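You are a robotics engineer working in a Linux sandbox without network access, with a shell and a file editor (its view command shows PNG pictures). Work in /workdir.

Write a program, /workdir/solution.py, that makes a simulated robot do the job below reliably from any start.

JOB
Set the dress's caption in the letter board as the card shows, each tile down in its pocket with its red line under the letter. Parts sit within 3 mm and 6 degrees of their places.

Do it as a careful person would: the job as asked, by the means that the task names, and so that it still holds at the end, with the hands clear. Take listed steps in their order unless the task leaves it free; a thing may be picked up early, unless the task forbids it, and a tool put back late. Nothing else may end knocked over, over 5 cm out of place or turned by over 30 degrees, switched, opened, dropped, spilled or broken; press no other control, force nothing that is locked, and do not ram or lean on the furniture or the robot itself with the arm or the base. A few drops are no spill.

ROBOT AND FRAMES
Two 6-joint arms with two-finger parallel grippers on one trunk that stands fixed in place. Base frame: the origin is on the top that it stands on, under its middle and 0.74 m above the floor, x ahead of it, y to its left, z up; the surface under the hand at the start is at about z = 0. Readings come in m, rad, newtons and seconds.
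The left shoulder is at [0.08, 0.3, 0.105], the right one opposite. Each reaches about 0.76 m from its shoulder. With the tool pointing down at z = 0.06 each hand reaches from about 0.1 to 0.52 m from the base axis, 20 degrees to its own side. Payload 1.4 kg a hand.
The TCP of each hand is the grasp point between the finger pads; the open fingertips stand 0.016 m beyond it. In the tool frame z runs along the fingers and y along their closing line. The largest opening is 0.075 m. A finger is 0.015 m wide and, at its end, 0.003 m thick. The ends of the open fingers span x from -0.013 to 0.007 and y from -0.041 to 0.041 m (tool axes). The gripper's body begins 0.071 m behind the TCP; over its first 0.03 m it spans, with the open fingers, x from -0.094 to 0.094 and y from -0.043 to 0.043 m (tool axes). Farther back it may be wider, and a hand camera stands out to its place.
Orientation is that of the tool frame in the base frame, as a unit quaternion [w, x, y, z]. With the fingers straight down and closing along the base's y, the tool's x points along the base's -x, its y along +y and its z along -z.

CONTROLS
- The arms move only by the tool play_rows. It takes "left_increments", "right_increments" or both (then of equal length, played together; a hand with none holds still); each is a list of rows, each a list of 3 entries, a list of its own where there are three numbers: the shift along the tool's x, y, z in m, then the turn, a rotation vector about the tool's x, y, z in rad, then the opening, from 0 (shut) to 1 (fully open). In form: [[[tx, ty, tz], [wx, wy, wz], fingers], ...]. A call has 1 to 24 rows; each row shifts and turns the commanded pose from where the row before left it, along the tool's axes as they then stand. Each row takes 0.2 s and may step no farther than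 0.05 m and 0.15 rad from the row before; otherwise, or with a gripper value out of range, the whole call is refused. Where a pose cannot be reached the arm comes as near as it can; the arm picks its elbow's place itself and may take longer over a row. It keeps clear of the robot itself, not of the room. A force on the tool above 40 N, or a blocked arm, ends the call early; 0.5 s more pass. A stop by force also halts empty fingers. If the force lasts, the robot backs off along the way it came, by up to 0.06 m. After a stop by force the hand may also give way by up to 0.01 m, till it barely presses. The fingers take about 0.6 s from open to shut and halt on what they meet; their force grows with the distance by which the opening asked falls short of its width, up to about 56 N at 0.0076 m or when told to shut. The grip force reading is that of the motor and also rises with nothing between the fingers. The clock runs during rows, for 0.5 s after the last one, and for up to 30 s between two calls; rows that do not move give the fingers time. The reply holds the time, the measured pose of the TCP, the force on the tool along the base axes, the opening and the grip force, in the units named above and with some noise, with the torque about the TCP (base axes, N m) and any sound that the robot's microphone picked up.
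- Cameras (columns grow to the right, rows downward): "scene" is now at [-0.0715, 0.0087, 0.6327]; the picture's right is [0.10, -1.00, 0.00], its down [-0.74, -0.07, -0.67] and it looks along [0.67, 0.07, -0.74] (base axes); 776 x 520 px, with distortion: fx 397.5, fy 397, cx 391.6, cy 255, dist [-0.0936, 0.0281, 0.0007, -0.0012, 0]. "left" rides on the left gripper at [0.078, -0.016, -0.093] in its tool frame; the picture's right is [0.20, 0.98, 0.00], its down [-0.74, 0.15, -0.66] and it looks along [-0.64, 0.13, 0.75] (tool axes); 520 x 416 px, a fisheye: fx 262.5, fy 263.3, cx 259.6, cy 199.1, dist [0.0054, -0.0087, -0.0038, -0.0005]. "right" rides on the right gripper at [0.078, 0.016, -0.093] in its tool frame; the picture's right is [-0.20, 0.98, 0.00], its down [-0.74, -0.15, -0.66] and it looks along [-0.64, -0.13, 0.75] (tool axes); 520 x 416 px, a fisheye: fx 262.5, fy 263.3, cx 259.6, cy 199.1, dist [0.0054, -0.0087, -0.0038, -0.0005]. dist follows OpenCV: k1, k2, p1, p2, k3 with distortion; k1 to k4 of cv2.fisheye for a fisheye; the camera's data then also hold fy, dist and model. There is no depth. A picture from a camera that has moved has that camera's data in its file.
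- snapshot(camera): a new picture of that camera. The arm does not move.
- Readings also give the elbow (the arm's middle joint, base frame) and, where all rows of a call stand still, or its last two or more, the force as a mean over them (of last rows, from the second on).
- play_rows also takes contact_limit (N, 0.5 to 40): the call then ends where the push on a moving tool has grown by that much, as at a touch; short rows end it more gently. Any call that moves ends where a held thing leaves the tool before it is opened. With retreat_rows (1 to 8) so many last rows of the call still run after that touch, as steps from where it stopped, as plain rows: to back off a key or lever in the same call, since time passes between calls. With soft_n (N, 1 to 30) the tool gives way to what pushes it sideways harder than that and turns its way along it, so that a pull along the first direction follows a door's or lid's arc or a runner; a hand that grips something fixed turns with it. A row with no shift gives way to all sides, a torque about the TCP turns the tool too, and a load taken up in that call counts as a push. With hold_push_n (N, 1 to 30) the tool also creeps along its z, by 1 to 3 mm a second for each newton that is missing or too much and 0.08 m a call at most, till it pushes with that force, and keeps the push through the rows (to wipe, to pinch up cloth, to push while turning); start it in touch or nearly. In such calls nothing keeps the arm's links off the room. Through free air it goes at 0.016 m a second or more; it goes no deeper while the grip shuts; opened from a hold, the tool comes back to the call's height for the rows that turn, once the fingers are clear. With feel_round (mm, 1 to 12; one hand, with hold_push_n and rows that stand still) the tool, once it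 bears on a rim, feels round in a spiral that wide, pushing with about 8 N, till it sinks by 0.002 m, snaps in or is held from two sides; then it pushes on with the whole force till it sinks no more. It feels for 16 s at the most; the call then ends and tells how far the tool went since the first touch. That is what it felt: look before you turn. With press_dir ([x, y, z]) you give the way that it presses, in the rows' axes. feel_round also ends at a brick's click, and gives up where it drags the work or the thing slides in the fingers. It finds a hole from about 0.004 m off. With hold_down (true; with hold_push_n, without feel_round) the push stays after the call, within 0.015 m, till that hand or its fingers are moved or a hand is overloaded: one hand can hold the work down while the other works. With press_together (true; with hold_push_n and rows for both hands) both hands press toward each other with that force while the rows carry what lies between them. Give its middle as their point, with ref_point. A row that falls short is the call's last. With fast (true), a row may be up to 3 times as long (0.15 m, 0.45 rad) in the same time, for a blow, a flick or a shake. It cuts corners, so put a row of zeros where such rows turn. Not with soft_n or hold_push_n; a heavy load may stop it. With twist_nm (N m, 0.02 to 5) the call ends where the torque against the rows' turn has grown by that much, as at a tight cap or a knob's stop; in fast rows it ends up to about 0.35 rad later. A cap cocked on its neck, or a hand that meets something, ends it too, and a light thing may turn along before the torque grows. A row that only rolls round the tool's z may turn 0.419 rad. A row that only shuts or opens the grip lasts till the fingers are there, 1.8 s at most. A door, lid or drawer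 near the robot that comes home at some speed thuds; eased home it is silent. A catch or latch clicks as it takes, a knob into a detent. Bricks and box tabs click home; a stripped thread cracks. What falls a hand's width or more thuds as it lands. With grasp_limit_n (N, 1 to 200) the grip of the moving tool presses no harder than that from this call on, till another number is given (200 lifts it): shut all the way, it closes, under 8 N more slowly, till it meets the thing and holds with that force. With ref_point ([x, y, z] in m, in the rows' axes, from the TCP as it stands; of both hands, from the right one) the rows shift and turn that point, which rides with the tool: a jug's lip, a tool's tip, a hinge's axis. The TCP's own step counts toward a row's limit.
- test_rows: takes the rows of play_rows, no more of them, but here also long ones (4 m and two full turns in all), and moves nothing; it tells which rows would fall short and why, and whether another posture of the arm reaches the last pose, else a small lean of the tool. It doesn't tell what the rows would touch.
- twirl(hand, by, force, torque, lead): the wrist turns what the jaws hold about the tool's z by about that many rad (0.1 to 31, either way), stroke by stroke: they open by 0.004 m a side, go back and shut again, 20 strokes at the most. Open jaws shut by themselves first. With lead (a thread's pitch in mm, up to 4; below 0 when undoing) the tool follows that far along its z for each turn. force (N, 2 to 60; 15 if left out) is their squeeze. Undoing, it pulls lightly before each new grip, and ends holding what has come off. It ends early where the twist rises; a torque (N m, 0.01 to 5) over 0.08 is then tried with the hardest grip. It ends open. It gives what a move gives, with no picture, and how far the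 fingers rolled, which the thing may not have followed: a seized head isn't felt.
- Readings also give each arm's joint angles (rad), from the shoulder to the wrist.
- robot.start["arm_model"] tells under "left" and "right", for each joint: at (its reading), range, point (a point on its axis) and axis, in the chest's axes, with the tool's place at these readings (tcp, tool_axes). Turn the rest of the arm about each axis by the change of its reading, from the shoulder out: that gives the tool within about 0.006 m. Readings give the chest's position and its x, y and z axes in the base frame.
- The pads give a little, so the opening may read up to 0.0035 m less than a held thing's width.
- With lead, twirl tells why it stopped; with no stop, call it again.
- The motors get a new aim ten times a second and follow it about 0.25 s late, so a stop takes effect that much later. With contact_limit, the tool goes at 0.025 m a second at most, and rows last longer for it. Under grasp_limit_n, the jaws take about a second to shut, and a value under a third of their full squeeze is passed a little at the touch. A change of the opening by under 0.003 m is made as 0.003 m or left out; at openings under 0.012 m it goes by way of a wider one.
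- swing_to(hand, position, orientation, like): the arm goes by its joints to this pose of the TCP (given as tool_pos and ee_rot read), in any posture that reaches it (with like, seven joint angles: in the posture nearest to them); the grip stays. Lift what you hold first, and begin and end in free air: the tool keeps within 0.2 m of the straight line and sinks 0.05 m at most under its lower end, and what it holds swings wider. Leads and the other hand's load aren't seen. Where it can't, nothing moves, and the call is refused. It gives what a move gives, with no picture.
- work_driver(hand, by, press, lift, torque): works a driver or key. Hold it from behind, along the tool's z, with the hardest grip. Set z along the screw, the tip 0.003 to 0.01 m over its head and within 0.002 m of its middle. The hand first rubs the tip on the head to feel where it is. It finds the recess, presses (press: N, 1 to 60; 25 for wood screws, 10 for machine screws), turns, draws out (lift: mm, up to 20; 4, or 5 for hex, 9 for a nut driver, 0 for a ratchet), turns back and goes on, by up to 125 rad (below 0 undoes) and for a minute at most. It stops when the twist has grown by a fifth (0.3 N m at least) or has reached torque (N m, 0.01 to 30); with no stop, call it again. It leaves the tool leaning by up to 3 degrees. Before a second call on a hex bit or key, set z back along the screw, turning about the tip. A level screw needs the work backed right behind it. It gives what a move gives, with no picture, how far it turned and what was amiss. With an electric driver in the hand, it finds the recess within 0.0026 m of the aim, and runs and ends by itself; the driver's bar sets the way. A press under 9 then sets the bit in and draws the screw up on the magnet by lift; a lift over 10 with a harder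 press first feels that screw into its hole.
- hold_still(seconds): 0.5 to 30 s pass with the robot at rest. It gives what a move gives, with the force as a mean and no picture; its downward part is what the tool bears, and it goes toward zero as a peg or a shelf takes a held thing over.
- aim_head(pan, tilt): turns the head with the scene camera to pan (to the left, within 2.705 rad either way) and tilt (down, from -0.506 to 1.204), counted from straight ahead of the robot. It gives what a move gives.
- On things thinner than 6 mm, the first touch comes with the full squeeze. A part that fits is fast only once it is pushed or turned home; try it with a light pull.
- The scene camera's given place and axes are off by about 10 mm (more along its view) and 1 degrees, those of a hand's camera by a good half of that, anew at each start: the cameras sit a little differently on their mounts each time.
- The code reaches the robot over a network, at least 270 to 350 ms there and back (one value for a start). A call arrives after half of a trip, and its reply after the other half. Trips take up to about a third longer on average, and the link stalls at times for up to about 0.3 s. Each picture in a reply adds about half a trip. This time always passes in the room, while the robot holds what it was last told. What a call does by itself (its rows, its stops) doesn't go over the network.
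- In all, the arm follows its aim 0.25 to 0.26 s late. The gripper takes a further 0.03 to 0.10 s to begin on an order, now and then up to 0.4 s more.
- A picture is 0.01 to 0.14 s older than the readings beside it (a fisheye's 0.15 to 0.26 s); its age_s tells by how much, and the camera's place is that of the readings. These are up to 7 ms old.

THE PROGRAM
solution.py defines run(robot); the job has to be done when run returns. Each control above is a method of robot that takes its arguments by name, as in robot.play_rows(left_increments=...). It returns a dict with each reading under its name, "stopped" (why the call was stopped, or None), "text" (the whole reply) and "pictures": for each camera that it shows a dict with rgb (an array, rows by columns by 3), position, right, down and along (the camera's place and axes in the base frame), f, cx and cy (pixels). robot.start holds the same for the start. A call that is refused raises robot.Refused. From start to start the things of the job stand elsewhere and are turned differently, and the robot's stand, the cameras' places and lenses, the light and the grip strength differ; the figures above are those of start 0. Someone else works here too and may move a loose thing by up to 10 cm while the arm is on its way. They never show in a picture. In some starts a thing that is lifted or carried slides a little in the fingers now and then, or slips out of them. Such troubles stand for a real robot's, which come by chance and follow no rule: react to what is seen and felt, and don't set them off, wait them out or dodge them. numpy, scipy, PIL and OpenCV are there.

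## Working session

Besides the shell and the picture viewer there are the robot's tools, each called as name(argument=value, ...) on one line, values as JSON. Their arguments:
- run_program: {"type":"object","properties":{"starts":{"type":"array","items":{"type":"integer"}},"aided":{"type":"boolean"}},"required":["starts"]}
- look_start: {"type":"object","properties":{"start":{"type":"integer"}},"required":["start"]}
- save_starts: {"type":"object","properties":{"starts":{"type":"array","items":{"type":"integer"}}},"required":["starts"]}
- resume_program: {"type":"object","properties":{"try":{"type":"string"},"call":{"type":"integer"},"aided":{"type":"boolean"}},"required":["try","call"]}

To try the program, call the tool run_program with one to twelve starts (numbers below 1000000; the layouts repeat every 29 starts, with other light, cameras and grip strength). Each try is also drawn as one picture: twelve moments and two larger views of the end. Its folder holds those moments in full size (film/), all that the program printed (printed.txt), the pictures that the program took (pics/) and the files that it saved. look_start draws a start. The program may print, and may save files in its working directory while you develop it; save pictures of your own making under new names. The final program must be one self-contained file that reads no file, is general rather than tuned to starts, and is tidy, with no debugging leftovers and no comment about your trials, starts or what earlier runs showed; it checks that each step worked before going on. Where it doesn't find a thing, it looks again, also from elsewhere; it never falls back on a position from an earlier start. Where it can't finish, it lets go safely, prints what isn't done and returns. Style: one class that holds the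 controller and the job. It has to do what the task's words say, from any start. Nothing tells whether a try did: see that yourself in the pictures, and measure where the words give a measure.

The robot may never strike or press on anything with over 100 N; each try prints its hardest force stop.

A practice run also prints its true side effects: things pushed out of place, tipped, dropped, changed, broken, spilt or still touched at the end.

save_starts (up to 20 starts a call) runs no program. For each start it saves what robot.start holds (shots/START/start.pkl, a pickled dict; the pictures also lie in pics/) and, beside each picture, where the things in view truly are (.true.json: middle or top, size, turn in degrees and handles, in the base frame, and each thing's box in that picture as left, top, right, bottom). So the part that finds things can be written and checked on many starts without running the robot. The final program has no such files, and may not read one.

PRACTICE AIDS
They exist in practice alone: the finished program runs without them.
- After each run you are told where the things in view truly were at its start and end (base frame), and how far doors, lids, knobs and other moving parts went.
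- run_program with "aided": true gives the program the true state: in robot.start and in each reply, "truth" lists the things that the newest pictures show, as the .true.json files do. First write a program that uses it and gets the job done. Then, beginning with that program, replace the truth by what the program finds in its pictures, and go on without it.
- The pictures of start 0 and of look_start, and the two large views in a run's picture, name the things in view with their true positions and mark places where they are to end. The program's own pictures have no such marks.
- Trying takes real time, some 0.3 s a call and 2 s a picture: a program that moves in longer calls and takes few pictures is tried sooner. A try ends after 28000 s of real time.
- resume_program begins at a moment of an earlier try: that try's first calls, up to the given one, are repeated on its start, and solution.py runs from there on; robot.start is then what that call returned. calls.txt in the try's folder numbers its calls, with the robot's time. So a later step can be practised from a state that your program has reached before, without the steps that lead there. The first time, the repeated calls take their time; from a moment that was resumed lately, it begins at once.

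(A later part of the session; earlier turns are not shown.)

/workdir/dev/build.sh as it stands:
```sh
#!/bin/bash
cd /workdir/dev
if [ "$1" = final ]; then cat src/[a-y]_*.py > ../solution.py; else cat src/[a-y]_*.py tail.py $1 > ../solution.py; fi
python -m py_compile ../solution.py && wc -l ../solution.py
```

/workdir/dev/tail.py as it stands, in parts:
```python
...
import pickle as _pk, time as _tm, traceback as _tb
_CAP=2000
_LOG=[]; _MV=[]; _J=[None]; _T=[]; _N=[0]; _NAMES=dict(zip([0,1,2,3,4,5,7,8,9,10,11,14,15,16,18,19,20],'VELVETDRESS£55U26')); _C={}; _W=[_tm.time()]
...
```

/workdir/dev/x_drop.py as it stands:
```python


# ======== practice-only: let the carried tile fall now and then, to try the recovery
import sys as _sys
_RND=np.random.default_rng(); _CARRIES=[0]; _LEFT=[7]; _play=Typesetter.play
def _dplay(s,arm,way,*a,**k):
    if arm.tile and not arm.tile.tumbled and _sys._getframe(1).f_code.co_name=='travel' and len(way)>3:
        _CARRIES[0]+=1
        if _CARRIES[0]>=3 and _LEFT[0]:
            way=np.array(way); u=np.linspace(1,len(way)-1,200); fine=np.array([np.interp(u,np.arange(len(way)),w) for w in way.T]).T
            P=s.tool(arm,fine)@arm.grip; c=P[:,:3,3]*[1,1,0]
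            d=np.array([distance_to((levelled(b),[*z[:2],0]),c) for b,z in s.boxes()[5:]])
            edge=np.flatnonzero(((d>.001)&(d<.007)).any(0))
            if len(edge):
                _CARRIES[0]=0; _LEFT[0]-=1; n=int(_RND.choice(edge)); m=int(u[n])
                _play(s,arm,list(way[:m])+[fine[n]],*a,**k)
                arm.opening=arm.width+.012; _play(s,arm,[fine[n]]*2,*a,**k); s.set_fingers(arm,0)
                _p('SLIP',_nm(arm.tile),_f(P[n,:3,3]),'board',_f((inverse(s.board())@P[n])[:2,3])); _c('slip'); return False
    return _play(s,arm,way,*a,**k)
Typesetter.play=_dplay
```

```bash
cd /workdir/dev; cat src/g_see.py
```

```text
    # ------------------------------------------------------------ seeing

    def picture(self, camera):
        return make_view(self.robot.snapshot(camera=camera)["pictures"][camera])

    def steady_picture(self, arm):
        """A picture from a hand's camera, taken once the hand has come to rest."""
        for _ in range(3):
            view = self.picture(arm.name)
            if np.linalg.norm((view.told - arm.read @ arm.told_mount)[:3, 3]) < 0.0025:
                break
            self.rest()
        return view

    def board_model(self, eye):
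        return board_edges(eye, [pocket for pocket in range(len(POCKETS)) if pocket not in self.filled])

    def tile_shadows(self, view, poses, grow=3):
        return shadow(view, [apply(inverse(view.pose) @ pose, box_corners(TILE)) for pose in poses], grow)

    def known_tiles(self, view):
        """Mask of all the tiles whose places are known."""
        return self.tile_shadows(view, [*map(self.seat, self.filled), *(tile.pose for tile in self.tiles)])

    def tiles_before(self, view, pose):
        """Mask of the set tiles that stand between a camera and a tile at pose."""
        seats, limit = map(self.seat, self.filled), apart(pose, view.pose) - 0.025
        return self.tile_shadows(view, [seat for seat in seats if apart(seat, view.pose) < limit])

    def sight_board(self, view, camera, hidden):
        """Correct the calibration by the board in a picture; camera(state) is where that was taken."""
        board = self.board()
        pivot = (inverse(board) @ view.pose)[:3, 3]
        expected = inverse(view.pose) @ board @ shift(*pivot)
        rate = 1e5 * np.array([untwist(inverse(camera(state) @ expected) @ self.board(state) @ shift(*pivot))
                               for state in self.state + 1e-5 * np.eye(len(SPREAD))]).T
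        spread = rate @ self.covariance @ rate.T
        sigma = np.sqrt(np.diag(spread)) + np.repeat([0.001, 0.004], 3)
        fit = search_model(view, board, self.board_model, np.minimum(sigma, 0.05), 30 if sigma.max() > 0.025 else 5,
                           hidden, pivot, 0.75)
        if fit.share < 0.35 or fit.count < 40 or not board_agrees(view, fit.pose, hidden):
            return False
        spread += inverse(fit.information + np.eye(6)) + np.diag(np.repeat([0.0002, 0.001], 3) ** 2)
        if fit.offset @ np.linalg.solve(spread, fit.offset) > min(150 * fit.share ** 2, 60):
            return False
        gain = self.covariance @ rate.T @ inverse(spread)
        self.state += gain @ fit.offset
        self.covariance -= gain @ spread @ gain.T
        view.pose = camera(self.state)
        return True

    def look_from_head(self):
        """Find the board, and the card if it is yet to be read, with the hands out of the way."""
        for arm in self.arms:
            self.park(arm)
        self.covariance += np.diag((0.1 * SPREAD) ** 2)
        for pan, tilt in [(0, 0.72), (0, 0.9), (0.25, 0.8), (-0.25, 0.8), (0, 0.5)]:
            self.robot.aim_head(pan=pan, tilt=tilt)
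            view = self.picture("scene")
            view.pose = view.told @ twist(self.state[HEAD])
            view.image *= white_balance(view)
            hidden = np.zeros(view.image.shape[:2], np.uint8)
            fit = find_board(view, self.board_model, hidden)
            if fit:
                self.forget(BOARD, 0)
                middle = pixels_of(view, fit.pose, np.zeros((1, 3)))
                self.state[BOARD] = *on_plane(view, middle, 0)[0], yaw_of(fit.pose)
                self.board_lost = not self.sight_board(view, lambda state: view.told @ twist(state[HEAD]), hidden)
                self.board_vouched, self.order = True, None
            pose = None if self.card or self.board_lost else find_card(view)
            if pose is not None:
                self.card = Record(told=view.told, relative=inverse(view.pose) @ pose)
                self.glyphs = read_card(view, pose)
            if self.glyphs and not self.board_lost:
                return
        raise RuntimeError("the board or the card is not to be found")

    def find_fingers(self, arm):
        """Measure where a hand's camera sits by where it shows the fingers."""
        self.set_fingers(arm, FULL_OPENING)
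        edges = finger_edges(arm.width)
        for heading in (0, -0.5, 0.5, -1):
            if heading:
                self.go(arm, shift(0.3, 0.35 * arm.side, 0.12) @ aimed(heading * arm.side, 0))
            view = self.picture(arm.name)
            arm.gains = white_balance(view)
            view.image *= arm.gains
            view.pose = arm.told_mount
            sigma = [0.005] * 3 + [0.008] * 3
            fit = search_model(view, np.eye(4), lambda eye: edges, sigma, 25, None, view.pose[:3, 3], 0.9)
            if fit.share > 0.65:
                arm.mount = inverse(fit.pose) @ view.pose
                return
        raise RuntimeError(f"the {arm.name} camera does not show its fingers")

    def look(self, arm):
        """A picture from a hand's camera; where it shows the board, that corrects the calibration."""
        def camera(state):
            return self.tool(arm, joints, state) @ arm.mount

        view = arm.view = self.steady_picture(arm)
        joints = backward(arm.side, arm.read)
        view.pose = camera(self.state)
        view.image *= arm.gains
        view.hand = shadow(view, [apply(inverse(arm.mount), shape) for shape in hand_shapes(arm.width)], 3)
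        card = box_corners([*2 * (PANEL_HALF + CARD_BORDER), 0])
        view.hidden = view.hand | shadow(view, [apply(inverse(view.pose) @ self.card_pose(), card)], 2)
        if arm.tile:
            view.hidden |= self.tile_shadows(view, [self.tool(arm) @ arm.grip], 5)
        hidden = view.hidden | self.known_tiles(view)
        edges = apply(self.board(), self.board_model((inverse(self.board()) @ view.pose)[:3, 3])[:, :3])
        some, plain = (self.shows(view, view.pose, edges, hidden, 0.4, steepness).sum() for steepness in (0.15, 0.3))
        self.covariance[BOARD, BOARD] += np.diag([0.0002, 0.0002, 0.001]) ** 2
        view.board = some >= 45 and self.sight_board(view, camera, hidden)
        self.board_vouched &= not view.board
        self.board_lost = not view.board and (self.board_lost or plain >= 100 and not self.board_vouched)
        return view

    @staticmethod
    def shows(view, cameras, points, hidden, distance=0.33, steepness=0.42, border=15):
        """Which points a camera at some poses shows well."""
        way = cameras[..., None, :3, 3] - points
        length = np.linalg.norm(way, axis=-1)
        pixels = project(view, apply(inverse(cameras), points))
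        return ((length < distance) & (way[..., 2] > steepness * length) & in_picture(view, pixels, border)
                & (sample(hidden, pixels) == 0))

    def shows_tile(self, view, pose, distance, steepness, border=15):
        face = apply(pose, face_grid(TILE[:2] / 2, 0.005, TILE[2]).reshape(-1, 3))
        return self.shows(view, view.pose, face, view.hidden, distance, steepness, border).all()

    def read_tile(self, view, pose):
        """How like a tile's glyph is to that of each pocket."""
        glyph = read_glyph(view, pose)
        return {pocket: likeness(glyph, model) for pocket, model in self.glyphs.items()}

    def tiles_in(self, view):
        """Poses and readings of the loose tiles that a picture shows face up."""
        seated = self.tile_shadows(view, [self.seat(pocket) for pocket in self.filled], 1)
        for pixels in red_lines(view, view.hidden | seated):
            found = []
            for height in (0, BOARD_TOP - 0.002, POCKET_FLOOR + TILE[2]):
                foot = np.append(on_plane(view, pixels.mean(0), height + TILE[2])[0], 0)
                on_board = distance_to((self.board(), [*2 * BOARD_HALF, 0]), foot[None])[0] < 1e-6
                if np.linalg.norm(foot - view.pose[:3, 3]) > (0.33 if height else 0.43) or on_board and not height:
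                    continue
                fit = tile_at_line(view, pixels, height, view.hidden)
                if fit and fit.share > 0.6 and fit.count > 25:
                    scores = self.read_tile(view, fit.pose)
                    if max(scores.values()) > (LEGIBLE if height else 0.6):
                        found.append((fit.count * (1 if height else 1.2), fit.pose, scores))
                    if fit.clear and found:
                        break
            if found:
                yield max(found, key=lambda sighting: sighting[0])[1:]

    def note_tiles(self, view):
        """Bring the list of loose tiles up to date with a picture."""
        seen = []
        for pose, scores in self.tiles_in(view):
            near = sorted((tile for tile in self.tiles if np.linalg.norm((tile.pose - pose)[:3, 3]) < 0.026),
                          key=lambda tile: apart(tile.pose, pose))
            tile = near[0] if near else Record(quality=-np.inf, failed=np.zeros(self.failed.shape[1:]))
            self.tiles = [other for other in self.tiles if not any(other is old for old in near)] + [tile]
            seen.append(tile)
            way = view.pose[:3, 3] - apply(pose, np.array([[0, 0, TILE[2]]]))[0]
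            legible = max(scores.values()) > LEGIBLE and self.shows_tile(view, pose, 1, 0, 3)
            quality = way[2] / (way @ way) * (1 if legible else 0.01)
            if quality > tile.quality or legible and np.linalg.norm(way) < 0.22:
                tile.pose = pose
            if quality > tile.quality:
                tile.scores, tile.quality, tile.tumbled = scores, quality, False
                tile.printed = learn_print(view, pose) if legible else None
        for tile in list(self.tiles):
            missed = not tile.tumbled and not any(tile is other for other in seen)
            if missed and self.shows_tile(view, tile.pose, 0.26, 0.35):
                fit = fit_tile(view, tile.pose, view.hidden, LYING, tile.printed)
                if fit.clear:
                    tile.pose = fit.pose
                else:
                    self.lose(tile)
        self.unseen &= ~self.shows(view, view.pose, self.spots, cv2.dilate(view.hidden, np.ones((41, 41))), border=35)
        view.explained = view.hidden | self.known_tiles(view)
        self.views.append(view)

    def lose(self, tile):
        """Strike a tile off the list, and mark its surroundings to be searched."""
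        self.tiles = [other for other in self.tiles if other is not tile]
        self.unseen |= np.linalg.norm(self.spots[:, :2] - tile.pose[:2, 3], axis=1) < 0.14

    def outlooks(self, arm):
        """Poses, well above everything, from which a hand can look about."""
        pan, reach, z, heading, tilt = np.array(list(product(
            np.arange(-1.5, 0.7, 0.3) * arm.side, np.arange(0.14, 0.6, 0.07), (0.1, 0.15),
            np.arange(-1.5, 1.6, 0.5), (-0.35, 0, 0.35, 0.7)))).T
        poses = shift(0.06 + reach * np.cos(pan), 0.3 * arm.side + reach * np.sin(pan), z) @ aimed(pan + heading, tilt)
        ahead, across = poses[:, 0, 3], poses[:, 1, 3] * arm.side
        poses = poses[(self.joints(arm, poses)[1] > 0.15) & (across > -0.05) & (across < 0.45) & (ahead > 0.17)]
        return poses[clearance(poses, self.body(arm, FULL_OPENING), self.boxes()) > 0.035]

    def calibrate(self, arm):
        """Look at the board in several postures, to learn how far the arm is from its readings."""
        self.find_fingers(arm)
        view = self.look(arm)
        visited, sightings = [], 0
        while sightings < 5:
            if len(visited) > 14:
                raise RuntimeError(f"the {arm.name} camera does not show the board")
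            if self.board_lost:
                self.look_from_head()
            poses = self.outlooks(arm)
            pockets = apply(self.board(), np.column_stack([POCKETS, np.full(len(POCKETS), BOARD_TOP)]))
            shown = self.shows(view, poses @ arm.mount, pockets, view.hand).mean(1)
            joints = self.joints(arm, poses)[0]
            novelty = np.min([np.linalg.norm(joints - old, axis=1) for old in visited], 0) if visited else 1
            best = np.argmax(shown ** 2 * novelty)
            visited.append(joints[best])
            if self.go(arm, poses[best]):
                view = self.look(arm)
                sightings += view.board
                if view.board:
                    self.note_tiles(view)

    def tour(self, points, pending, distance=0.33):
        """Pictures from the hands that between them show the pending points, which they strike off."""
        for arm in sorted(self.arms, key=lambda arm: arm.parked):
            poses = self.outlooks(arm)
            hand = cv2.dilate(arm.view.hand, np.ones((41, 41)))
            shown = self.shows(arm.view, poses @ arm.mount, points, hand, distance, border=45)
            for _ in range(20):
                turns = np.abs(self.joints(arm, poses)[0] - backward(arm.side, arm.read)).max(1)
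                gains = (shown & pending & (points[:, 1] * arm.side > -0.04)).sum(1)
                best = np.argmax(gains / (1 + 0.3 * turns))
                if gains[best] <= 0.002 * len(points):
                    break
                if self.go(arm, poses[best]):
                    pending &= ~shown[best]
                    yield self.look(arm)
                    if self.board_lost:
                        self.look_from_head()
                shown[best] = False

    def survey(self, until):
        """Look over the unseen parts of the table till a condition holds, then at anything odd while a tile lacks."""
        if not until():
            for view in self.tour(self.spots, self.unseen):
                self.note_tiles(view)
                if until():
                    break
        points = [] if self.all_found() else [point for view in self.views for point in self.oddities(view)]
        while points and not self.all_found():
            near = np.linalg.norm(np.array(points)[:, None] - points, axis=-1) < 0.04
            near = near[near.sum(1).argmax()]
            self.examine(np.mean(points, 0, where=near[:, None]))
            points = list(compress(points, ~near))
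        self.views = []

    def oddities(self, view):
        """Places on the table where a picture shows something like a tile that is not known."""
        view.explained |= self.known_tiles(view)
        return [point for point in odd_patches(view) if np.linalg.norm(self.spots - point, axis=1).min() < 0.03
                and all(distance_to(box, point[None])[0] > 0.018 for box in self.fixtures())]

    def examine(self, point):
        """Look at a place from several sides; a tile that has tumbled there joins the loose ones."""
        arm, views, places = self.arms[int(point[1] < 0)], [], []
        poses = self.outlooks(arm)
        ways = (poses @ arm.mount)[:, :3, 3] - point
        distances = np.linalg.norm(ways, axis=1)
        ways /= distances[:, None]
        hand = cv2.dilate(arm.view.hand, np.ones((71, 71)))
        novelty = self.shows(arm.view, poses @ arm.mount, point[None], hand, 0.36, 0.5, 70)[:, 0]
        for attempt in range(5):
            best = np.argmax(novelty / distances ** 2)
            novelty = np.minimum(novelty, np.linalg.norm(ways - ways[best], axis=1))
            if self.go(arm, poses[best]):
                views.append(self.look(arm))
                self.note_tiles(views[-1])
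                places += [place for place in self.oddities(views[-1]) if np.linalg.norm(place - point) < 0.05]
            if self.all_found() or self.board_lost or attempt and not places:
                return
        pose = fit_outlines(views, np.median(places, 0), self.boxes()) if len(places) > 1 else None
        if pose is not None:
            self.tiles.append(Record(pose=pose, tumbled=True, scores=dict.fromkeys(self.glyphs, 0), quality=-np.inf,
                                     printed=None, failed=self.fumbled))
```

```bash
cd /workdir/dev; cat src/h_job.py
```

```text
    # ------------------------------------------------------------ handling tiles

    def holds(self, arm):
        return 0.014 < arm.width < 0.056

    def pick(self, plan):
        """Take up a tile; False if it is not as planned or does not come."""
        arm, tile, planned = plan.arm, plan.tile, plan.tile.pose
        grasp, width = self.grasps.pose[plan.grasp], self.grasps.width[plan.grasp]
        arm.opening = min(width + 0.02, FULL_OPENING)
        approach = self.above(arm, planned @ grasp, CARRY_HEIGHT)
        margin = 0.01 / (1 + tile.failed.max())
        self.park(self.arms[1 - arm.number])
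        if any(self.is_barred(arm, pose, margin) for pose in (planned @ grasp, approach)) or not self.go(arm, approach):
            self.blame(tile.failed, plan)
            return False
        self.note_tiles(self.look(arm))
        self.adopt_seated()
        openings = np.minimum(width + np.array([0.02, 0.016, 0.012, 0.008]), FULL_OPENING)
        room = clearance(np.array([tile.pose @ grasp] * 4), self.body(arm, openings), self.boxes(tile))
        moved = untwist(inverse(planned) @ tile.pose)
        if (self.board_lost or not any(other is tile for other in self.tiles) or room.max() < -0.003
                or np.abs(moved).max() > 0.2 or np.abs(moved[:3]).max() > 0.012):
            self.blame(tile.failed, plan, 0.2)
            return False
        arm.opening = openings[np.argmax(room > min(room.max() - 0.0005, 0.004))]
        if self.straddle(arm, tile, grasp) and self.grab(arm, tile):
            return True
        self.blame(tile.failed, plan)
        if tile.tumbled:
            self.lose(tile)
        self.rise(arm, CARRY_HEIGHT)
        self.note_tiles(self.look(arm))
        return False

    def straddle(self, arm, tile, grasp):
        """Bring the open fingers down on both sides of a tile, by sight as long as its face shows."""
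        sigma = PERCHED if tile.tumbled or tile.pose[2, 3] > 0.006 else LYING
        for lift in (0.018, 0, 0, 0):
            if not self.nudge(arm, shift(0, 0, lift) @ tile.pose @ grasp, 0.002):
                return False
            view = self.look(arm)
            fit = follow_tile(view, tile.pose, view.hidden, 0.6 * sigma, tile.printed, -1 if lift else 0.004)
            if fit.clear if tile.tumbled else fit.found:
                tile.pose = fit.pose
            elif not tile.tumbled and (lift or not fit.faceless):
                return False
            miss = np.abs(tile.pose @ grasp - self.tool(arm))[:3, 3]
            if np.all(miss < [0.0025, 0.0025, 0.0018]):
                break
        return miss.max() < 0.004

    def grab(self, arm, tile):
        """Shut the fingers on a tile and lift it."""
        grip, opening = inverse(self.tool(arm)) @ tile.pose, arm.opening
        self.set_fingers(arm, 0)
        if not self.holds(arm):
            self.set_fingers(arm, opening)
            return False
        self.tiles = [other for other in self.tiles if other is not tile]
        arm.tile, arm.grip = tile, squared(grip)
        self.rise(arm, max(CARRY_HEIGHT - bottom_of(tile.pose), 0.025))
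        return self.watch(arm)

    def watch(self, arm):
        """Look how the held tile sits in the fingers, and where the board is; False if the tile is gone."""
        across = np.abs(arm.grip[1, :3]) > 0.7
        sigma = np.concatenate([np.where(across, 0.0005, 0.0015), np.where(across, 0.03, 0.007)])
        view = self.look(arm)
        pose = self.tool(arm) @ squared(arm.grip)
        fit = follow_tile(view, pose, self.tiles_before(view, pose), sigma, arm.tile.printed, BOARD_TOP + 0.001)
        if fit.found:
            arm.grip = inverse(self.tool(arm)) @ fit.pose
        else:
            self.rest()
        if self.holds(arm):
            return True
        arm.tile.pose = self.tool(arm) @ arm.grip
        self.lose(arm.tile)
        arm.tile = None
        self.note_tiles(self.look(arm))
        return False

    def carry(self, arm, pose):
        """Take the held tile to just over a pose; False if it did not get there."""
        arrived = self.go(arm, self.above(arm, pose @ inverse(arm.grip), CARRY_HEIGHT - bottom_of(pose)))
        return self.watch(arm) and arrived

    def let_go(self, arm, gap):
        """Open the fingers a little and draw them off the tile."""
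        tile, arm.tile = arm.tile, None
        tile.pose = self.tool(arm) @ arm.grip
        self.set_fingers(arm, np.abs(arm.grip[1, :3]) @ TILE + 2 * gap)
        self.rise(arm, CARRY_HEIGHT)
        return tile

    def below(self, arm):
        """Pose of the held tile if it were lowered to the table."""
        pose = self.tool(arm) @ arm.grip
        return shift(0, 0, -bottom_of(pose)) @ pose

    def put_down(self, arm, wish):
        """Put the held tile on a free place of the table, as near as may be to the pose wished."""
        lie, tried = inverse(levelled(wish)) @ wish, []
        for _ in range(4):
            places = self.free_places(None) @ lie
            poses = places @ inverse(arm.grip)
            costs = np.linalg.norm(places - wish, axis=1) @ [0.1, 0.1, 0, 1] + 0.1 * self.reach_cost(arm, poses)
            costs += sum(apart(places, old) < 0.02 for old in tried)
            order = np.argsort(costs)[:200]
            room = clearance(poses[order], self.body(arm, arm.width + 0.012), self.boxes())
            place = places[order[np.argmin(costs[order] + 100 * np.maximum(0.002 - room, 0))]]
            tried.append(place)
            arrived = self.carry(arm, place)
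            if not arm.tile:
                return
            self.note_tiles(arm.view)
            if arrived and all(distance_to(box, place[None, :3, 3])[0] > 0.028 for box in self.boxes()):
                break
        else:
            place = self.below(arm)
        self.glide(arm, shift(0, 0, [0.018, 0.006, 0, -0.004, -0.002]) @ place @ inverse(arm.grip))
        tile = self.let_go(arm, 0.006)
        if tile.tumbled:
            self.lose(tile)
        else:
            tile.pose, tile.failed = levelled(tile.pose), 0.3 * tile.failed
            self.tiles.append(tile)
        self.note_tiles(self.look(arm))

    def rake_tile(self, plan):
        """Lay the shut fingers over a tile's far edge and draw it nearer."""
        arm, tile, planned = plan.arm, plan.tile, plan.tile.pose
        arm.opening = 0
        self.hauls.append(plan.touch)
        if not self.go(arm, self.above(arm, plan.touch, 0.045)):
            return
        for _ in range(2):
            view = self.look(arm)
            fit = follow_tile(view, tile.pose, view.hidden, LYING, tile.printed)
            if not fit.found or apart(fit.pose, planned) > 0.02 or self.board_lost:
                self.rise(arm, 0.02)
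                break
            tile.pose, touch = fit.pose, shift(*(fit.pose - planned)[:3, 3]) @ plan.touch
            self.nudge(arm, shift(0, 0, 0.018) @ touch, 0.002)
        else:
            self.haul(arm, touch, plan.way, 0)
        self.lose(tile)
        self.note_tiles(self.look(arm))

    def pull_board(self, plan):
        """Hook the shut fingertips into an empty pocket and pull the board nearer."""
        arm, before = plan.arm, self.board()
        touch = inverse(self.seat(plan.pocket)) @ plan.touch
        arm.opening = 0
        self.hauls.append(plan.touch)
        if self.go(arm, self.above(arm, plan.touch, 0.045)) and self.look(arm).board:
            self.nudge(arm, self.seat(plan.pocket) @ shift(0, 0, 0.014) @ touch, 0.002)
            self.look(arm)
            if not self.board_lost:
                self.haul(arm, self.seat(plan.pocket) @ touch, plan.way, 0.013)
        self.look_from_head()
        self.pulled += max(apart(before, self.board()), 0.007)

    def insertion_fits(self, arm, pocket):
        """Whether the tile can go into a pocket as it now sits in the fingers."""
        poses = shift(0, 0, [0.002, 0.012]) @ self.seat(pocket) @ inverse(arm.grip)
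        return (pocket in self.pockets_for(arm.tile) and self.joints(arm, poses)[1].min() > 0.005
                and clearance(poses, self.body(arm, arm.width), self.boxes()).min() > -0.0012)

    def offset_from(self, pocket, pose):
        """Where a tile is from its seat: the shift and turn, with the height of its highest lower corner."""
        relative = inverse(self.seat(pocket)) @ pose
        offset = untwist(relative)
        offset[2] = apply(relative, box_corners(TILE)[::2])[:, 2].max()
        return offset

    def align(self, arm, pocket):
        """Bring the held tile just over its pocket; False if the tile or the board gets away."""
        self.board_vouched = False
        self.glide(arm, [self.seat(pocket) @ shift(0, 0, 0.022) @ inverse(arm.grip)])
        for _ in range(4):
            goal = self.seat(pocket) @ shift(0, 0, BOARD_TOP - POCKET_FLOOR + 0.004) @ inverse(arm.grip)
            followed = self.nudge(arm, goal)
            if not self.watch(arm) or self.board_lost or not followed:
                return False
            offset = self.offset_from(pocket, self.tool(arm) @ arm.grip)
            if np.abs(offset[:2]).max() < 0.001 and np.abs(offset[3:]).max() < 0.04:
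                break
        return np.abs(offset[:2]).max() < 0.004

    def press_in(self, arm, pocket):
        """Lower the held tile, circling a little so that it finds the pocket; False if it stays on the rim.

        The camera judges distance worst along its line of sight, so further goes aim nearer and farther.
        """
        beat, aim = np.arange(17), np.zeros(2)
        depth = np.interp(beat, (0, 1, 3, 10, 14, 16), (0.009, 0.006, 0.002, -0.001, -0.006, -0.002))
        circle = 0.002 * np.interp(beat, (2, 6, 10, 15), (0, 1, 1, 0)) * [np.cos(1.3 * beat), np.sin(1.3 * beat)]
        sight = (inverse(arm.grip) @ arm.mount)[:2, 3]
        for bias in np.outer([0, 0, 0.003, -0.003, 0.0055], sight / np.linalg.norm(sight)):
            way = shift(*circle + (aim + bias)[:, None], depth)
            followed = self.glide(arm, self.seat(pocket) @ way @ inverse(arm.grip))
            if not self.watch(arm) or not followed:
                return False
            offset = self.offset_from(pocket, self.tool(arm) @ arm.grip)
            if offset[2] < 0.0045 and np.abs(offset[:2]).max() < 0.007:
                return True
            if self.board_lost:
                return False
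            aim = np.clip(aim + 0.7 * (bias - offset[:2]), -0.003, 0.003)
        return False

    def insert(self, arm, pocket):
        """Set the held tile in a pocket; it stays in the hand if it will not go in."""
        for _ in range(4):
            if self.board_lost:
                self.look_from_head()
            if not arm.tile or not self.insertion_fits(arm, pocket):
                return
            if not self.carry(arm, self.seat(pocket)) or self.board_lost or not self.insertion_fits(arm, pocket):
                continue
            if self.align(arm, pocket) and self.press_in(arm, pocket):
                self.filled[pocket] = self.let_go(arm, 0.003)
                self.check_pocket(pocket, self.look(arm))
                return
            self.rise(arm, CARRY_HEIGHT - POCKET_FLOOR)

    def is_seated(self, pocket, pose):
        return np.all(np.abs(self.offset_from(pocket, pose)) < [0.0028, 0.0028, 0.004, 0.1, 0.1, 0.1])

    def check_pocket(self, pocket, view):
        """Strike a pocket off the filled ones if a picture shows that its tile is not down in it."""
        tile, seat = self.filled[pocket], self.seat(pocket)
        if not view.board or not self.shows_tile(view, seat, 0.3, 0.25, 5):
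            return
        hidden = view.hidden | self.tiles_before(view, seat)
        for printed in (None, tile.printed):
            fit = follow_tile(view, seat, hidden, SEATED, printed, BOARD_TOP + 0.001)
            if (fit.found if printed is tile.printed else fit.clear) and self.is_seated(pocket, fit.pose):
                return
        del self.filled[pocket]
        tile.pose, self.order = fit.pose, None
        self.tiles.append(tile)
        self.note_tiles(view)

    # ------------------------------------------------------------ the job

    def pockets_for(self, tile):
        """The open pockets in which the card shows a tile's glyph."""
        least = max(max(tile.scores.values()) - 0.025, LEGIBLE - 0.05)
        return [pocket for pocket, score in tile.scores.items() if score > least and pocket not in self.filled]

    def all_found(self):
        """Whether a loose tile is known for each open pocket."""
        fits = np.array([[pocket in self.pockets_for(tile) for tile in self.tiles] for pocket in self.glyphs])
        return fits[linear_sum_assignment(fits, maximize=True)].sum() + len(self.filled) == len(self.glyphs)

    def adopt_seated(self):
        """Count the loose tiles that are down in a right pocket as set."""
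        for tile in list(self.tiles):
            for pocket in self.pockets_for(tile):
                if self.is_seated(pocket, tile.pose):
                    self.filled[pocket] = tile
                    self.tiles = [other for other in self.tiles if other is not tile]

    def is_awkward(self, tile):
        """Whether a tile has tumbled, lies on something, or will be hard to pick up once the board is full."""
        return tile.tumbled or tile.pose[2, 3] > 0.008 or self.pick_costs(tile, self.glyphs).min() > AWKWARD

    def next_plan(self):
        """The next move: what lies awkwardly is fetched first, then the pockets are filled."""
        open_pockets = set(self.glyphs) - set(self.filled)
        if self.pulled < 0.025 and any(np.min(
                [self.reach_cost(arm, self.seat(pocket) @ self.grasps.pose) for arm in self.arms]
                + self.grasps.to_insert + self.failed[pocket]) > REMOTE for pocket in open_pockets):
            plan = self.plan_pull()
            if plan.cost < 3:
                return plan
        for tile in filter(self.is_awkward, self.tiles):
            plan = self.plan_fetch(tile)
            if plan.cost < (16 if tile.tumbled else 9):
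                return plan
        if self.order is None:
            self.order = self.pocket_order()
        for pocket in self.order:
            plans = [self.plan_tile(tile, pocket) for tile in self.tiles if pocket in self.pockets_for(tile)]
            plan = min(plans, key=lambda plan: plan.cost, default=None)
            if plan and plan.cost < 12:
                return plan
        rakes = (self.plan_rake(tile) for tile in self.tiles if self.pockets_for(tile) and tile.pose[2, 3] < 0.008)
        return next((plan for plan in rakes if plan.cost < 5), None)

    def move_tile(self, plan):
        """Take a tile to its pocket, or to a place on the table."""
        arm = plan.arm
        if not self.pick(plan):
            return
        if plan.pocket is not None:
            self.insert(arm, plan.pocket)
            if plan.pocket not in self.filled:
                self.blame(self.failed[plan.pocket], plan, 0.6)
        if arm.tile:
            self.put_down(arm, plan.place)

    def inspect(self):
        """Look at all the set tiles once more."""
        faces = apply(self.board(), np.column_stack([POCKETS, np.full(len(POCKETS), POCKET_FLOOR + TILE[2])]))
        for view in self.tour(faces, np.isin(np.arange(len(POCKETS)), list(self.filled)), 0.24):
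            for pocket in list(self.filled):
                if self.shows_tile(view, self.seat(pocket), 0.26, 0.4, 25):
                    self.check_pocket(pocket, view)

    def set_caption(self):
        for arm in self.arms:
            self.stay(arm)
        self.look_from_head()
        for arm in self.arms:
            self.calibrate(arm)
        searches = 0
        for _ in range(5 * len(self.glyphs)):
            if self.board_lost:
                self.look_from_head()
            self.survey(self.all_found)
            self.adopt_seated()
            if len(self.filled) == len(self.glyphs):
                self.inspect()
                if len(self.filled) == len(self.glyphs):
                    return
            elif plan := self.next_plan():
                plan.act(plan)
            elif searches < 2:
                searches += 1
                self.unseen[:] = True
                self.survey(lambda: False)
            else:
                return

    def run(self):
        try:
            self.set_caption()
        except (RuntimeError, self.robot.Refused) as trouble:
            print("Stopped:", trouble)
        for arm in self.arms:
            self.mishaps = 0
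            with suppress(RuntimeError, self.robot.Refused):
                if arm.tile:
                    self.put_down(arm, self.below(arm))
                self.park(arm)
        for pocket in sorted(set(self.glyphs) - set(self.filled)):
            print(f"Not done: no tile is set in row {pocket // 7 + 1}, place {pocket % 7 + 1}.")


def run(robot):
    Typesetter(robot).run()
```

```bash
cd /workdir/dev; cat r21.py; cat sm.sh; cat tf.sh; cat ed.py; time python r21.py 2>&1 | tail -15
```

```text
from lib import *
from multiprocessing import Pool
import io,contextlib
class Rb:
    class Refused(Exception): pass
    def __init__(s,d): s.start=d; s.n=0
    def aim_head(s,**k):
        s.n+=1
        if s.n>1: raise RuntimeError('again')
    def snapshot(s,camera): return s.start
def one(s):
    d=load(s); J=Typesetter(Rb(d)); J.park=lambda a:0; J.set_fingers=lambda a,o:0; B,tl=truth(s); out=dict(s=s); t=time.process_time()
    def go(a,g): raise RuntimeError
    J.go=go
    try: J.look_from_head()
    except RuntimeError: pass
    out.update(lost=J.board_lost,err=mm(inverse(B)@J.board())[[0,1,5]],head=J.state[HEAD].copy(),n=len(J.glyphs),letters=len({id(g) for g in J.glyphs.values()}),card=J.card and J.card_pose(),glyphs=J.glyphs,cpu=time.process_time()-t)
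    for a in J.arms:
        try: J.find_fingers(a); out[a.name]=untwist(inverse(a.told_mount)@a.mount)
        except RuntimeError: out[a.name]=None
    return out
if __name__=='__main__':
    cv2.setNumThreads(1); S=sorted(map(int,os.listdir('/workdir/shots'))) if len(sys.argv)<2 else list(map(int,sys.argv[1:]))
    R=Pool(2).map(one,S); pickle.dump(R,open('out/head.pkl','wb'))
    ok=[r for r in R if not r['lost']]; print(len(R),'board lost',[r['s'] for r in R if r['lost']])
    H=np.array([r['head'] for r in ok]); print('head sd',H.std(0),'max',abs(H).max(0)); E=np.array([r['err'] for r in ok]); print('err sd',E.std(0),[(r['s'],r['err']) for r in ok if abs(r['err']).max()>30 or abs(r['err'][2])>5])
    print('card',[(r['s'],r['n'],r['letters']) for r in ok if (r['n'],r['letters'])!=(17,12)])
    print('fingers',[(r['s'],n) for r in R for n in SIDES if r[n] is None]); M=np.array([r[n] for r in R for n in SIDES if r[n] is not None]); print(M.std(0),abs(M).max(0))
#!/bin/bash
grep -E "PICK|EXAMINE|DRAG|PULL|picked False|INSERT .* False|STOPPED|MISHAP|TRAVEL|LOSE|HEAD|SURVEY|BAD|DROP|TEXT|REFUSED|BARRED|SLIP|CAL|press False|align False" /workdir/runs/$1/trace.txt | sed -E 's/\.[0-9]([] ])/\1/g; s/ +/ /g; s/ inc-?0 / /; s/ w3[08]//' | cut -c1-${2:-110}
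t () 
{ 
    awk -v a=$2 -v b=$3 '$1>=a && $1<=b' ../runs/$1/trace.txt | grep -vE "nudge|False None" | sed -E 's/ +/ /g' | cut -c1-${4:-110}
}
def sub(f,a,b,n=1):
    f='/workdir/dev/src/'+f if '/' not in f else f
    s=open(f).read(); assert s.count(a)>=1,(f,a); assert n==0 or s.count(a)==1,('many',f,a); open(f,'w').write(s.replace(a,b))
def cut(f,start,end,new):
    f='/workdir/dev/src/'+f if '/' not in f else f
    s=open(f).read(); i=s.index(start); j=s.index(end,i+1) if end else len(s); open(f,'w').write(s[:i]+new+s[j:])
160 board lost []
head sd [0.     0.0011 0.0118 0.0087 0.0066 0.0053] max [0.0001 0.0048 0.0531 0.0268 0.0221 0.0174]
err sd [8.4457 8.2688 0.5981] []
card [(2, 0, 0), (3, 0, 0), (6, 0, 0), (8, 0, 0), (10, 0, 0), (11, 0, 0), (15, 0, 0), (17, 0, 0), (21, 0, 0), (24, 0, 0), (25, 0, 0), (26, 0, 0), (28, 0, 0), (32, 0, 0), (33, 0, 0), (39, 0, 0), (66, 0, 0), (1000, 0, 0), (1001, 0, 0), (1003, 0, 0), (1011, 0, 0), (1014, 0, 0), (1016, 0, 0), (1018, 0, 0), (1024, 0, 0), (1025, 0, 0), (1026, 0, 0), (1030, 0, 0), (1032, 0, 0), (1035, 0, 0), (1038, 0, 0), (1039, 0, 0), (1040, 0, 0), (1041, 0, 0), (1044, 0, 0), (1049, 0, 0), (1054, 0, 0), (1059, 0, 0), (1061, 0, 0), (1062, 0, 0), (1066, 0, 0), (1067, 0, 0), (1068, 0, 0), (1069, 0, 0), (1076, 0, 0), (1079, 0, 0), (1084, 0, 0), (1092, 0, 0), (1097, 0, 0), (1098, 0, 0), (1099, 0, 0), (1100, 0, 0), (1104, 0, 0), (1105, 0, 0), (1106, 0, 0), (1107, 0, 0), (1108, 0, 0), (1109, 0, 0), (1110, 0, 0), (1116, 0, 0)]
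fingers []
[0.0032 0.0031 0.0066 0.0049 0.0085 0.0095] [0.0093 0.0112 0.0189 0.0177 0.0236 0.0221]
real	2m0.961s
user	3m45.059s
sys	0m0.555s
```

```bash
cd /workdir/dev; sed -i 's/_LEFT=\[7\]/_LEFT=[4]/' x_drop.py; sed -i 's/^_CAP=2000/_CAP=2400/' tail.py; ./build.sh x_drop.py
```

```text
1968 ../solution.py
```

run_program(starts=[203,213,216,220,221,222])

```text
start 203: the program ran to its end; ended at 2691 s after 1213 calls; force stops 0; side effects: none; picture: runs/042_start203/film.png
truly, at the start (base frame, m): letter board middle [0.48, 0.0, 0.01], turned -90.0 degrees; letter tile middle [0.317, 0.064, 0.01], turned -92.0 degrees; letter tile middle [0.467, -0.334, 0.01], turned 106.0 degrees; letter tile middle [0.428, -0.226, 0.01], turned 10.0 degrees; letter tile middle [0.442, 0.334, 0.01], turned 153.0 degrees; letter tile middle [0.445, -0.398, 0.01], turned -42.0 degrees; letter tile middle [0.422, 0.428, 0.01], turned -55.0 degrees; letter tile middle [0.27, 0.154, 0.01], turned 35.0 degrees; letter tile middle [0.327, -0.011, 0.01], turned 143.0 degrees; letter tile middle [0.483, 0.266, 0.01], turned -24.0 degrees; letter tile middle [0.418, 0.202, 0.01], turned 124.0 degrees; letter tile middle [0.615, -0.286, 0.01], turned -35.0 degrees; letter tile middle [0.576, -0.375, 0.01], turned -124.0 degrees; letter tile middle [0.536, -0.278, 0.01], turned -11.0 degrees; letter tile middle [0.261, -0.254, 0.01], turned -78.0 degrees; letter tile middle [0.644, 0.111, 0.01], turned -12.0 degrees
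truly, at the end (base frame, m): letter board middle [0.48, 0.0, 0.01], turned -90.0 degrees; letter tile middle [0.53, 0.0, 0.022], turned -91.0 degrees; letter tile middle [0.53, -0.042, 0.022], turned -90.0 degrees; letter tile middle [0.53, 0.042, 0.022], turned -90.0 degrees; letter tile middle [0.53, 0.126, 0.022], turned -90.0 degrees; letter tile middle [0.53, 0.085, 0.022], turned -90.0 degrees; letter tile middle [0.53, -0.084, 0.022], turned -91.0 degrees; letter tile middle [0.47, 0.126, 0.022], turned -90.0 degrees; letter tile middle [0.47, 0.084, 0.022], turned -90.0 degrees; letter tile middle [0.47, 0.042, 0.022], turned -90.0 degrees; letter tile middle [0.471, -0.042, 0.022], turned -90.0 degrees; letter tile middle [0.47, 0.0, 0.022], turned -89.0 degrees; letter tile middle [0.41, 0.126, 0.022], turned -90.0 degrees; letter tile middle [0.41, 0.084, 0.022], turned -91.0 degrees; letter tile middle [0.41, 0.043, 0.022], turned -90.0 degrees; letter tile middle [0.41, -0.042, 0.022], turned -89.0 degrees
filled 17 calls 1213 cpu 207 wall 1902 {'head': 4, 'survey': 14, 'pick': 32, 'in': 17, 'slip': 4, 'nogo': 4, 'unfit': 5, 'rest': 7, 'lose': 10, 'drop': 4, 'notin': 3, 'examine': 12, 'down': 12, 'nopick': 2, 'mishap': 1, 'text': 1, 'barred': 1, 'inspect': 1}

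start 213: the program ran to its end; ended at 1979 s after 892 calls; force stops 0; side effects: none; picture: runs/042_start213/film.png
truly, at the start (base frame, m): letter board middle [0.424, -0.031, 0.01], turned -94.0 degrees; letter tile middle [0.188, 0.273, 0.01], turned -160.0 degrees; letter tile middle [0.262, -0.177, 0.01], turned -18.0 degrees; letter tile middle [0.443, -0.291, 0.01], turned -115.0 degrees; letter tile middle [0.578, 0.023, 0.01], turned 112.0 degrees; letter tile middle [0.184, -0.032, 0.01], turned 52.0 degrees; letter tile middle [0.42, 0.244, 0.01], turned 162.0 degrees; letter tile middle [0.201, 0.131, 0.01], turned 105.0 degrees; letter tile middle [0.263, 0.362, 0.01], turned 66.0 degrees; letter tile middle [0.478, 0.166, 0.01], turned -168.0 degrees; letter tile middle [0.354, 0.18, 0.01], turned 10.0 degrees; letter tile middle [0.226, -0.377, 0.01], turned -27.0 degrees; letter tile middle [0.212, -0.11, 0.01], turned -27.0 degrees; letter tile middle [0.607, -0.335, 0.01], turned 163.0 degrees; letter tile middle [0.144, -0.133, 0.01], turned 171.0 degrees; letter tile middle [0.582, 0.34, 0.01], turned -151.0 degrees
truly, at the end (base frame, m): letter board middle [0.424, -0.031, 0.01], turned -93.0 degrees; letter tile middle [0.474, -0.035, 0.022], turned -93.0 degrees; letter tile middle [0.471, -0.077, 0.022], turned -93.0 degrees; letter tile middle [0.477, 0.008, 0.022], turned -94.0 degrees; letter tile middle [0.482, 0.091, 0.022], turned -93.0 degrees; letter tile middle [0.478, 0.049, 0.022], turned -93.0 degrees; letter tile middle [0.468, -0.118, 0.022], turned -93.0 degrees; letter tile middle [0.422, 0.095, 0.022], turned -93.0 degrees; letter tile middle [0.419, 0.053, 0.022], turned -93.0 degrees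; letter tile middle [0.416, 0.011, 0.022], turned -93.0 degrees; letter tile middle [0.414, -0.031, 0.022], turned -94.0 degrees; letter tile middle [0.412, -0.073, 0.022], turned -93.0 degrees; letter tile middle [0.362, 0.098, 0.022], turned -93.0 degrees; letter tile middle [0.359, 0.057, 0.022], turned -93.0 degrees; letter tile middle [0.357, 0.015, 0.022], turned -93.0 degrees; letter tile middle [0.351, -0.069, 0.022], turned -94.0 degrees
filled 17 calls 892 cpu 126 wall 1408 {'head': 1, 'survey': 8, 'nopick': 1, 'pick': 26, 'in': 17, 'down': 6, 'slip': 4, 'nogo': 4, 'unfit': 5, 'rest': 4, 'lose': 6, 'drop': 4, 'notin': 3, 'examine': 3, 'inspect': 1}

start 216: the program ran to its end; ended at 2537 s after 1140 calls; force stops 0; side effects: none; picture: runs/042_start216/film.png
truly, at the start (base frame, m): letter board middle [0.417, -0.025, 0.01], turned 4.0 degrees; letter tile middle [0.46, 0.136, 0.01], turned 118.0 degrees; letter tile middle [0.423, -0.249, 0.01], turned 41.0 degrees; letter tile middle [0.533, -0.207, 0.01], turned 149.0 degrees; letter tile middle [0.27, 0.18, 0.01], turned -21.0 degrees; letter tile middle [0.459, -0.316, 0.01], turned 25.0 degrees; letter tile middle [0.43, 0.246, 0.01], turned 7.0 degrees; letter tile middle [0.62, 0.089, 0.01], turned -129.0 degrees; letter tile middle [0.208, 0.233, 0.01], turned -144.0 degrees; letter tile middle [0.681, 0.217, 0.01], turned 22.0 degrees; letter tile middle [0.508, 0.362, 0.01], turned -20.0 degrees; letter tile middle [0.271, -0.23, 0.01], turned 4.0 degrees; letter tile middle [0.535, -0.466, 0.01], turned 62.0 degrees; letter tile middle [0.582, -0.295, 0.01], turned 68.0 degrees; letter tile middle [0.215, -0.434, 0.01], turned 135.0 degrees; letter tile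 middle [0.241, 0.347, 0.01], turned 51.0 degrees
truly, at the end (base frame, m): letter board middle [0.417, -0.025, 0.01], turned 4.0 degrees; letter tile middle [0.288, 0.016, 0.022], turned 4.0 degrees; letter tile middle [0.376, -0.038, 0.022], turned 4.0 degrees; letter tile middle [0.372, 0.022, 0.022], turned 5.0 degrees; letter tile middle [0.413, 0.025, 0.022], turned 4.0 degrees; letter tile middle [0.455, 0.028, 0.022], turned 4.0 degrees; letter tile middle [0.497, 0.031, 0.022], turned 4.0 degrees; letter tile middle [0.291, -0.044, 0.022], turned 4.0 degrees; letter tile middle [0.334, -0.041, 0.022], turned 4.0 degrees; letter tile middle [0.329, 0.019, 0.022], turned 4.0 degrees; letter tile middle [0.46, -0.032, 0.022], turned 3.0 degrees; letter tile middle [0.418, -0.035, 0.022], turned 4.0 degrees; letter tile middle [0.296, -0.105, 0.022], turned 5.0 degrees; letter tile middle [0.338, -0.101, 0.022], turned 5.0 degrees; letter tile middle [0.38, -0.098, 0.022], turned 4.0 degrees; letter tile middle [0.463, -0.092, 0.022], turned 4.0 degrees
filled 17 calls 1140 cpu 173 wall 1797 {'head': 2, 'survey': 9, 'pick': 32, 'down': 11, 'in': 17, 'slip': 4, 'nogo': 4, 'unfit': 9, 'rest': 4, 'lose': 11, 'drop': 4, 'notin': 4, 'examine': 6, 'nopick': 1, 'inspect': 1}

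start 220: the program ran to its end; ended at 2736 s after 1218 calls; force stops 0; side effects: none; picture: runs/042_start220/film.png
truly, at the start (base frame, m): letter board middle [0.426, -0.029, 0.01], turned -89.0 degrees; letter tile middle [0.479, 0.175, 0.01], turned 89.0 degrees; letter tile middle [0.568, -0.123, 0.01], turned -72.0 degrees; letter tile middle [0.24, -0.177, 0.01], turned -66.0 degrees; letter tile middle [0.273, -0.062, 0.01], turned 34.0 degrees; letter tile middle [0.569, -0.22, 0.01], turned 96.0 degrees; letter tile middle [0.209, 0.067, 0.01], turned -160.0 degrees; letter tile middle [0.451, 0.373, 0.01], turned -118.0 degrees; letter tile middle [0.272, 0.363, 0.01], turned -28.0 degrees; letter tile middle [0.575, 0.076, 0.01], turned -10.0 degrees; letter tile middle [0.514, 0.286, 0.01], turned 164.0 degrees; letter tile middle [0.261, -0.386, 0.01], turned -115.0 degrees; letter tile middle [0.347, -0.343, 0.01], turned 2.0 degrees; letter tile middle [0.449, -0.31, 0.01], turned -14.0 degrees; letter tile middle [0.499, -0.219, 0.01], turned 70.0 degrees; letter tile middle [0.36, 0.208, 0.01], turned -15.0 degrees
truly, at the end (base frame, m): letter board middle [0.426, -0.029, 0.01], turned -89.0 degrees; letter tile middle [0.472, 0.098, 0.022], turned -89.0 degrees; letter tile middle [0.476, -0.07, 0.022], turned -89.0 degrees; letter tile middle [0.474, 0.014, 0.022], turned -88.0 degrees; letter tile middle [0.476, -0.027, 0.022], turned -89.0 degrees; letter tile middle [0.415, 0.013, 0.022], turned -88.0 degrees; letter tile middle [0.478, -0.111, 0.022], turned -89.0 degrees; letter tile middle [0.413, 0.097, 0.022], turned -88.0 degrees; letter tile middle [0.414, 0.055, 0.022], turned -89.0 degrees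; letter tile middle [0.474, 0.057, 0.022], turned -88.0 degrees; letter tile middle [0.417, -0.071, 0.022], turned -89.0 degrees; letter tile middle [0.416, -0.029, 0.022], turned -88.0 degrees; letter tile middle [0.353, 0.095, 0.022], turned -88.0 degrees; letter tile middle [0.355, 0.012, 0.022], turned -89.0 degrees; letter tile middle [0.354, 0.054, 0.022], turned -88.0 degrees; letter tile middle [0.357, -0.073, 0.022], turned -88.0 degrees
filled 17 calls 1218 cpu 203 wall 1923 {'head': 1, 'survey': 12, 'pick': 33, 'in': 17, 'slip': 4, 'nogo': 4, 'unfit': 7, 'rest': 4, 'lose': 15, 'drop': 4, 'notin': 4, 'examine': 11, 'down': 12, 'text': 2, 'barred': 2, 'nopick': 4, 'mishap': 1, 'inspect': 1}

start 221: the program ran to its end; ended at 3328 s after 1407 calls; force stops 0; side effects: none; picture: runs/042_start221/film.png
truly, at the start (base frame, m): letter board middle [0.53, 0.05, 0.01], turned -90.0 degrees; letter tile middle [0.381, 0.341, 0.01], turned 69.0 degrees; letter tile middle [0.535, -0.369, 0.01], turned 15.0 degrees; letter tile middle [0.378, -0.171, 0.01], turned 68.0 degrees; letter tile middle [0.282, 0.086, 0.01], turned 151.0 degrees; letter tile middle [0.309, -0.119, 0.01], turned -171.0 degrees; letter tile middle [0.419, 0.261, 0.01], turned -5.0 degrees; letter tile middle [0.376, -0.046, 0.01], turned -93.0 degrees; letter tile middle [0.317, 0.223, 0.01], turned 59.0 degrees; letter tile middle [0.417, 0.474, 0.01], turned 53.0 degrees; letter tile middle [0.526, 0.283, 0.01], turned 7.0 degrees; letter tile middle [0.305, -0.359, 0.01], turned 31.0 degrees; letter tile middle [0.565, -0.15, 0.01], turned 165.0 degrees; letter tile middle [0.541, -0.228, 0.01], turned -118.0 degrees; letter tile middle [0.666, -0.221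, 0.01], turned -155.0 degrees; letter tile middle [0.703, 0.244, 0.01], turned -118.0 degrees
truly, at the end (base frame, m): letter board middle [0.53, 0.05, 0.01], turned -90.0 degrees; letter tile middle [0.58, 0.05, 0.022], turned -90.0 degrees; letter tile middle [0.52, 0.093, 0.022], turned -90.0 degrees; letter tile middle [0.58, 0.093, 0.022], turned -90.0 degrees; letter tile middle [0.58, 0.176, 0.022], turned -89.0 degrees; letter tile middle [0.58, 0.009, 0.022], turned -90.0 degrees; letter tile middle [0.58, -0.034, 0.022], turned -90.0 degrees; letter tile middle [0.52, 0.176, 0.022], turned -89.0 degrees; letter tile middle [0.52, 0.135, 0.022], turned -90.0 degrees; letter tile middle [0.58, 0.134, 0.022], turned -90.0 degrees; letter tile middle [0.52, 0.008, 0.022], turned -90.0 degrees; letter tile middle [0.52, 0.05, 0.022], turned -90.0 degrees; letter tile middle [0.46, 0.176, 0.022], turned -89.0 degrees; letter tile middle [0.461, 0.093, 0.022], turned -90.0 degrees; letter tile middle [0.46, 0.134, 0.022], turned -90.0 degrees; letter tile middle [0.46, 0.008, 0.022], turned -89.0 degrees
filled 17 calls 1407 cpu 276 wall 2262 {'head': 2, 'lose': 16, 'survey': 14, 'pick': 39, 'in': 17, 'nopick': 7, 'down': 18, 'slip': 4, 'nogo': 5, 'unfit': 10, 'rest': 7, 'drop': 6, 'notin': 4, 'examine': 13, 'stop': 2, 'mishap': 3, 'text': 1, 'barred': 1, 'inspect': 1}

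start 222: the program ran to its end; ended at 2442 s after 1093 calls; force stops 0; side effects: none; picture: runs/042_start222/film.png
truly, at the start (base frame, m): letter board middle [0.53, 0.05, 0.01], turned -90.0 degrees; letter tile middle [0.529, 0.303, 0.01], turned -46.0 degrees; letter tile middle [0.393, -0.358, 0.01], turned -101.0 degrees; letter tile middle [0.597, -0.172, 0.01], turned -107.0 degrees; letter tile middle [0.396, 0.001, 0.01], turned -87.0 degrees; letter tile middle [0.271, -0.005, 0.01], turned -11.0 degrees; letter tile middle [0.418, 0.239, 0.01], turned -176.0 degrees; letter tile middle [0.313, 0.391, 0.01], turned -114.0 degrees; letter tile middle [0.359, 0.238, 0.01], turned -171.0 degrees; letter tile middle [0.348, 0.1, 0.01], turned 62.0 degrees; letter tile middle [0.409, 0.335, 0.01], turned -102.0 degrees; letter tile middle [0.322, -0.163, 0.01], turned 101.0 degrees; letter tile middle [0.714, -0.154, 0.01], turned 44.0 degrees; letter tile middle [0.478, -0.325, 0.01], turned 116.0 degrees; letter tile middle [0.462, -0.188, 0.01], turned -86.0 degrees; letter tile middle [0.595, 0.361, 0.01], turned 26.0 degrees
truly, at the end (base frame, m): letter board middle [0.53, 0.05, 0.01], turned -90.0 degrees; letter tile middle [0.58, 0.176, 0.022], turned -91.0 degrees; letter tile middle [0.58, 0.008, 0.022], turned -89.0 degrees; letter tile middle [0.58, 0.092, 0.022], turned -90.0 degrees; letter tile middle [0.58, 0.051, 0.022], turned -90.0 degrees; letter tile middle [0.52, 0.092, 0.022], turned -90.0 degrees; letter tile middle [0.579, -0.034, 0.022], turned -90.0 degrees; letter tile middle [0.521, 0.175, 0.022], turned -90.0 degrees; letter tile middle [0.52, 0.134, 0.022], turned -90.0 degrees; letter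 tile middle [0.58, 0.134, 0.022], turned -90.0 degrees; letter tile middle [0.52, 0.008, 0.022], turned -90.0 degrees; letter tile middle [0.52, 0.05, 0.022], turned -90.0 degrees; letter tile middle [0.46, 0.176, 0.022], turned -90.0 degrees; letter tile middle [0.459, 0.134, 0.022], turned -90.0 degrees; letter tile middle [0.46, 0.092, 0.022], turned -90.0 degrees; letter tile middle [0.46, 0.009, 0.022], turned -90.0 degrees
filled 17 calls 1093 cpu 170 wall 1738 {'head': 1, 'survey': 8, 'pick': 34, 'in': 17, 'slip': 4, 'nogo': 4, 'unfit': 5, 'rest': 4, 'lose': 9, 'drop': 4, 'down': 16, 'examine': 6, 'notin': 2, 'mishap': 1, 'inspect': 1}
```

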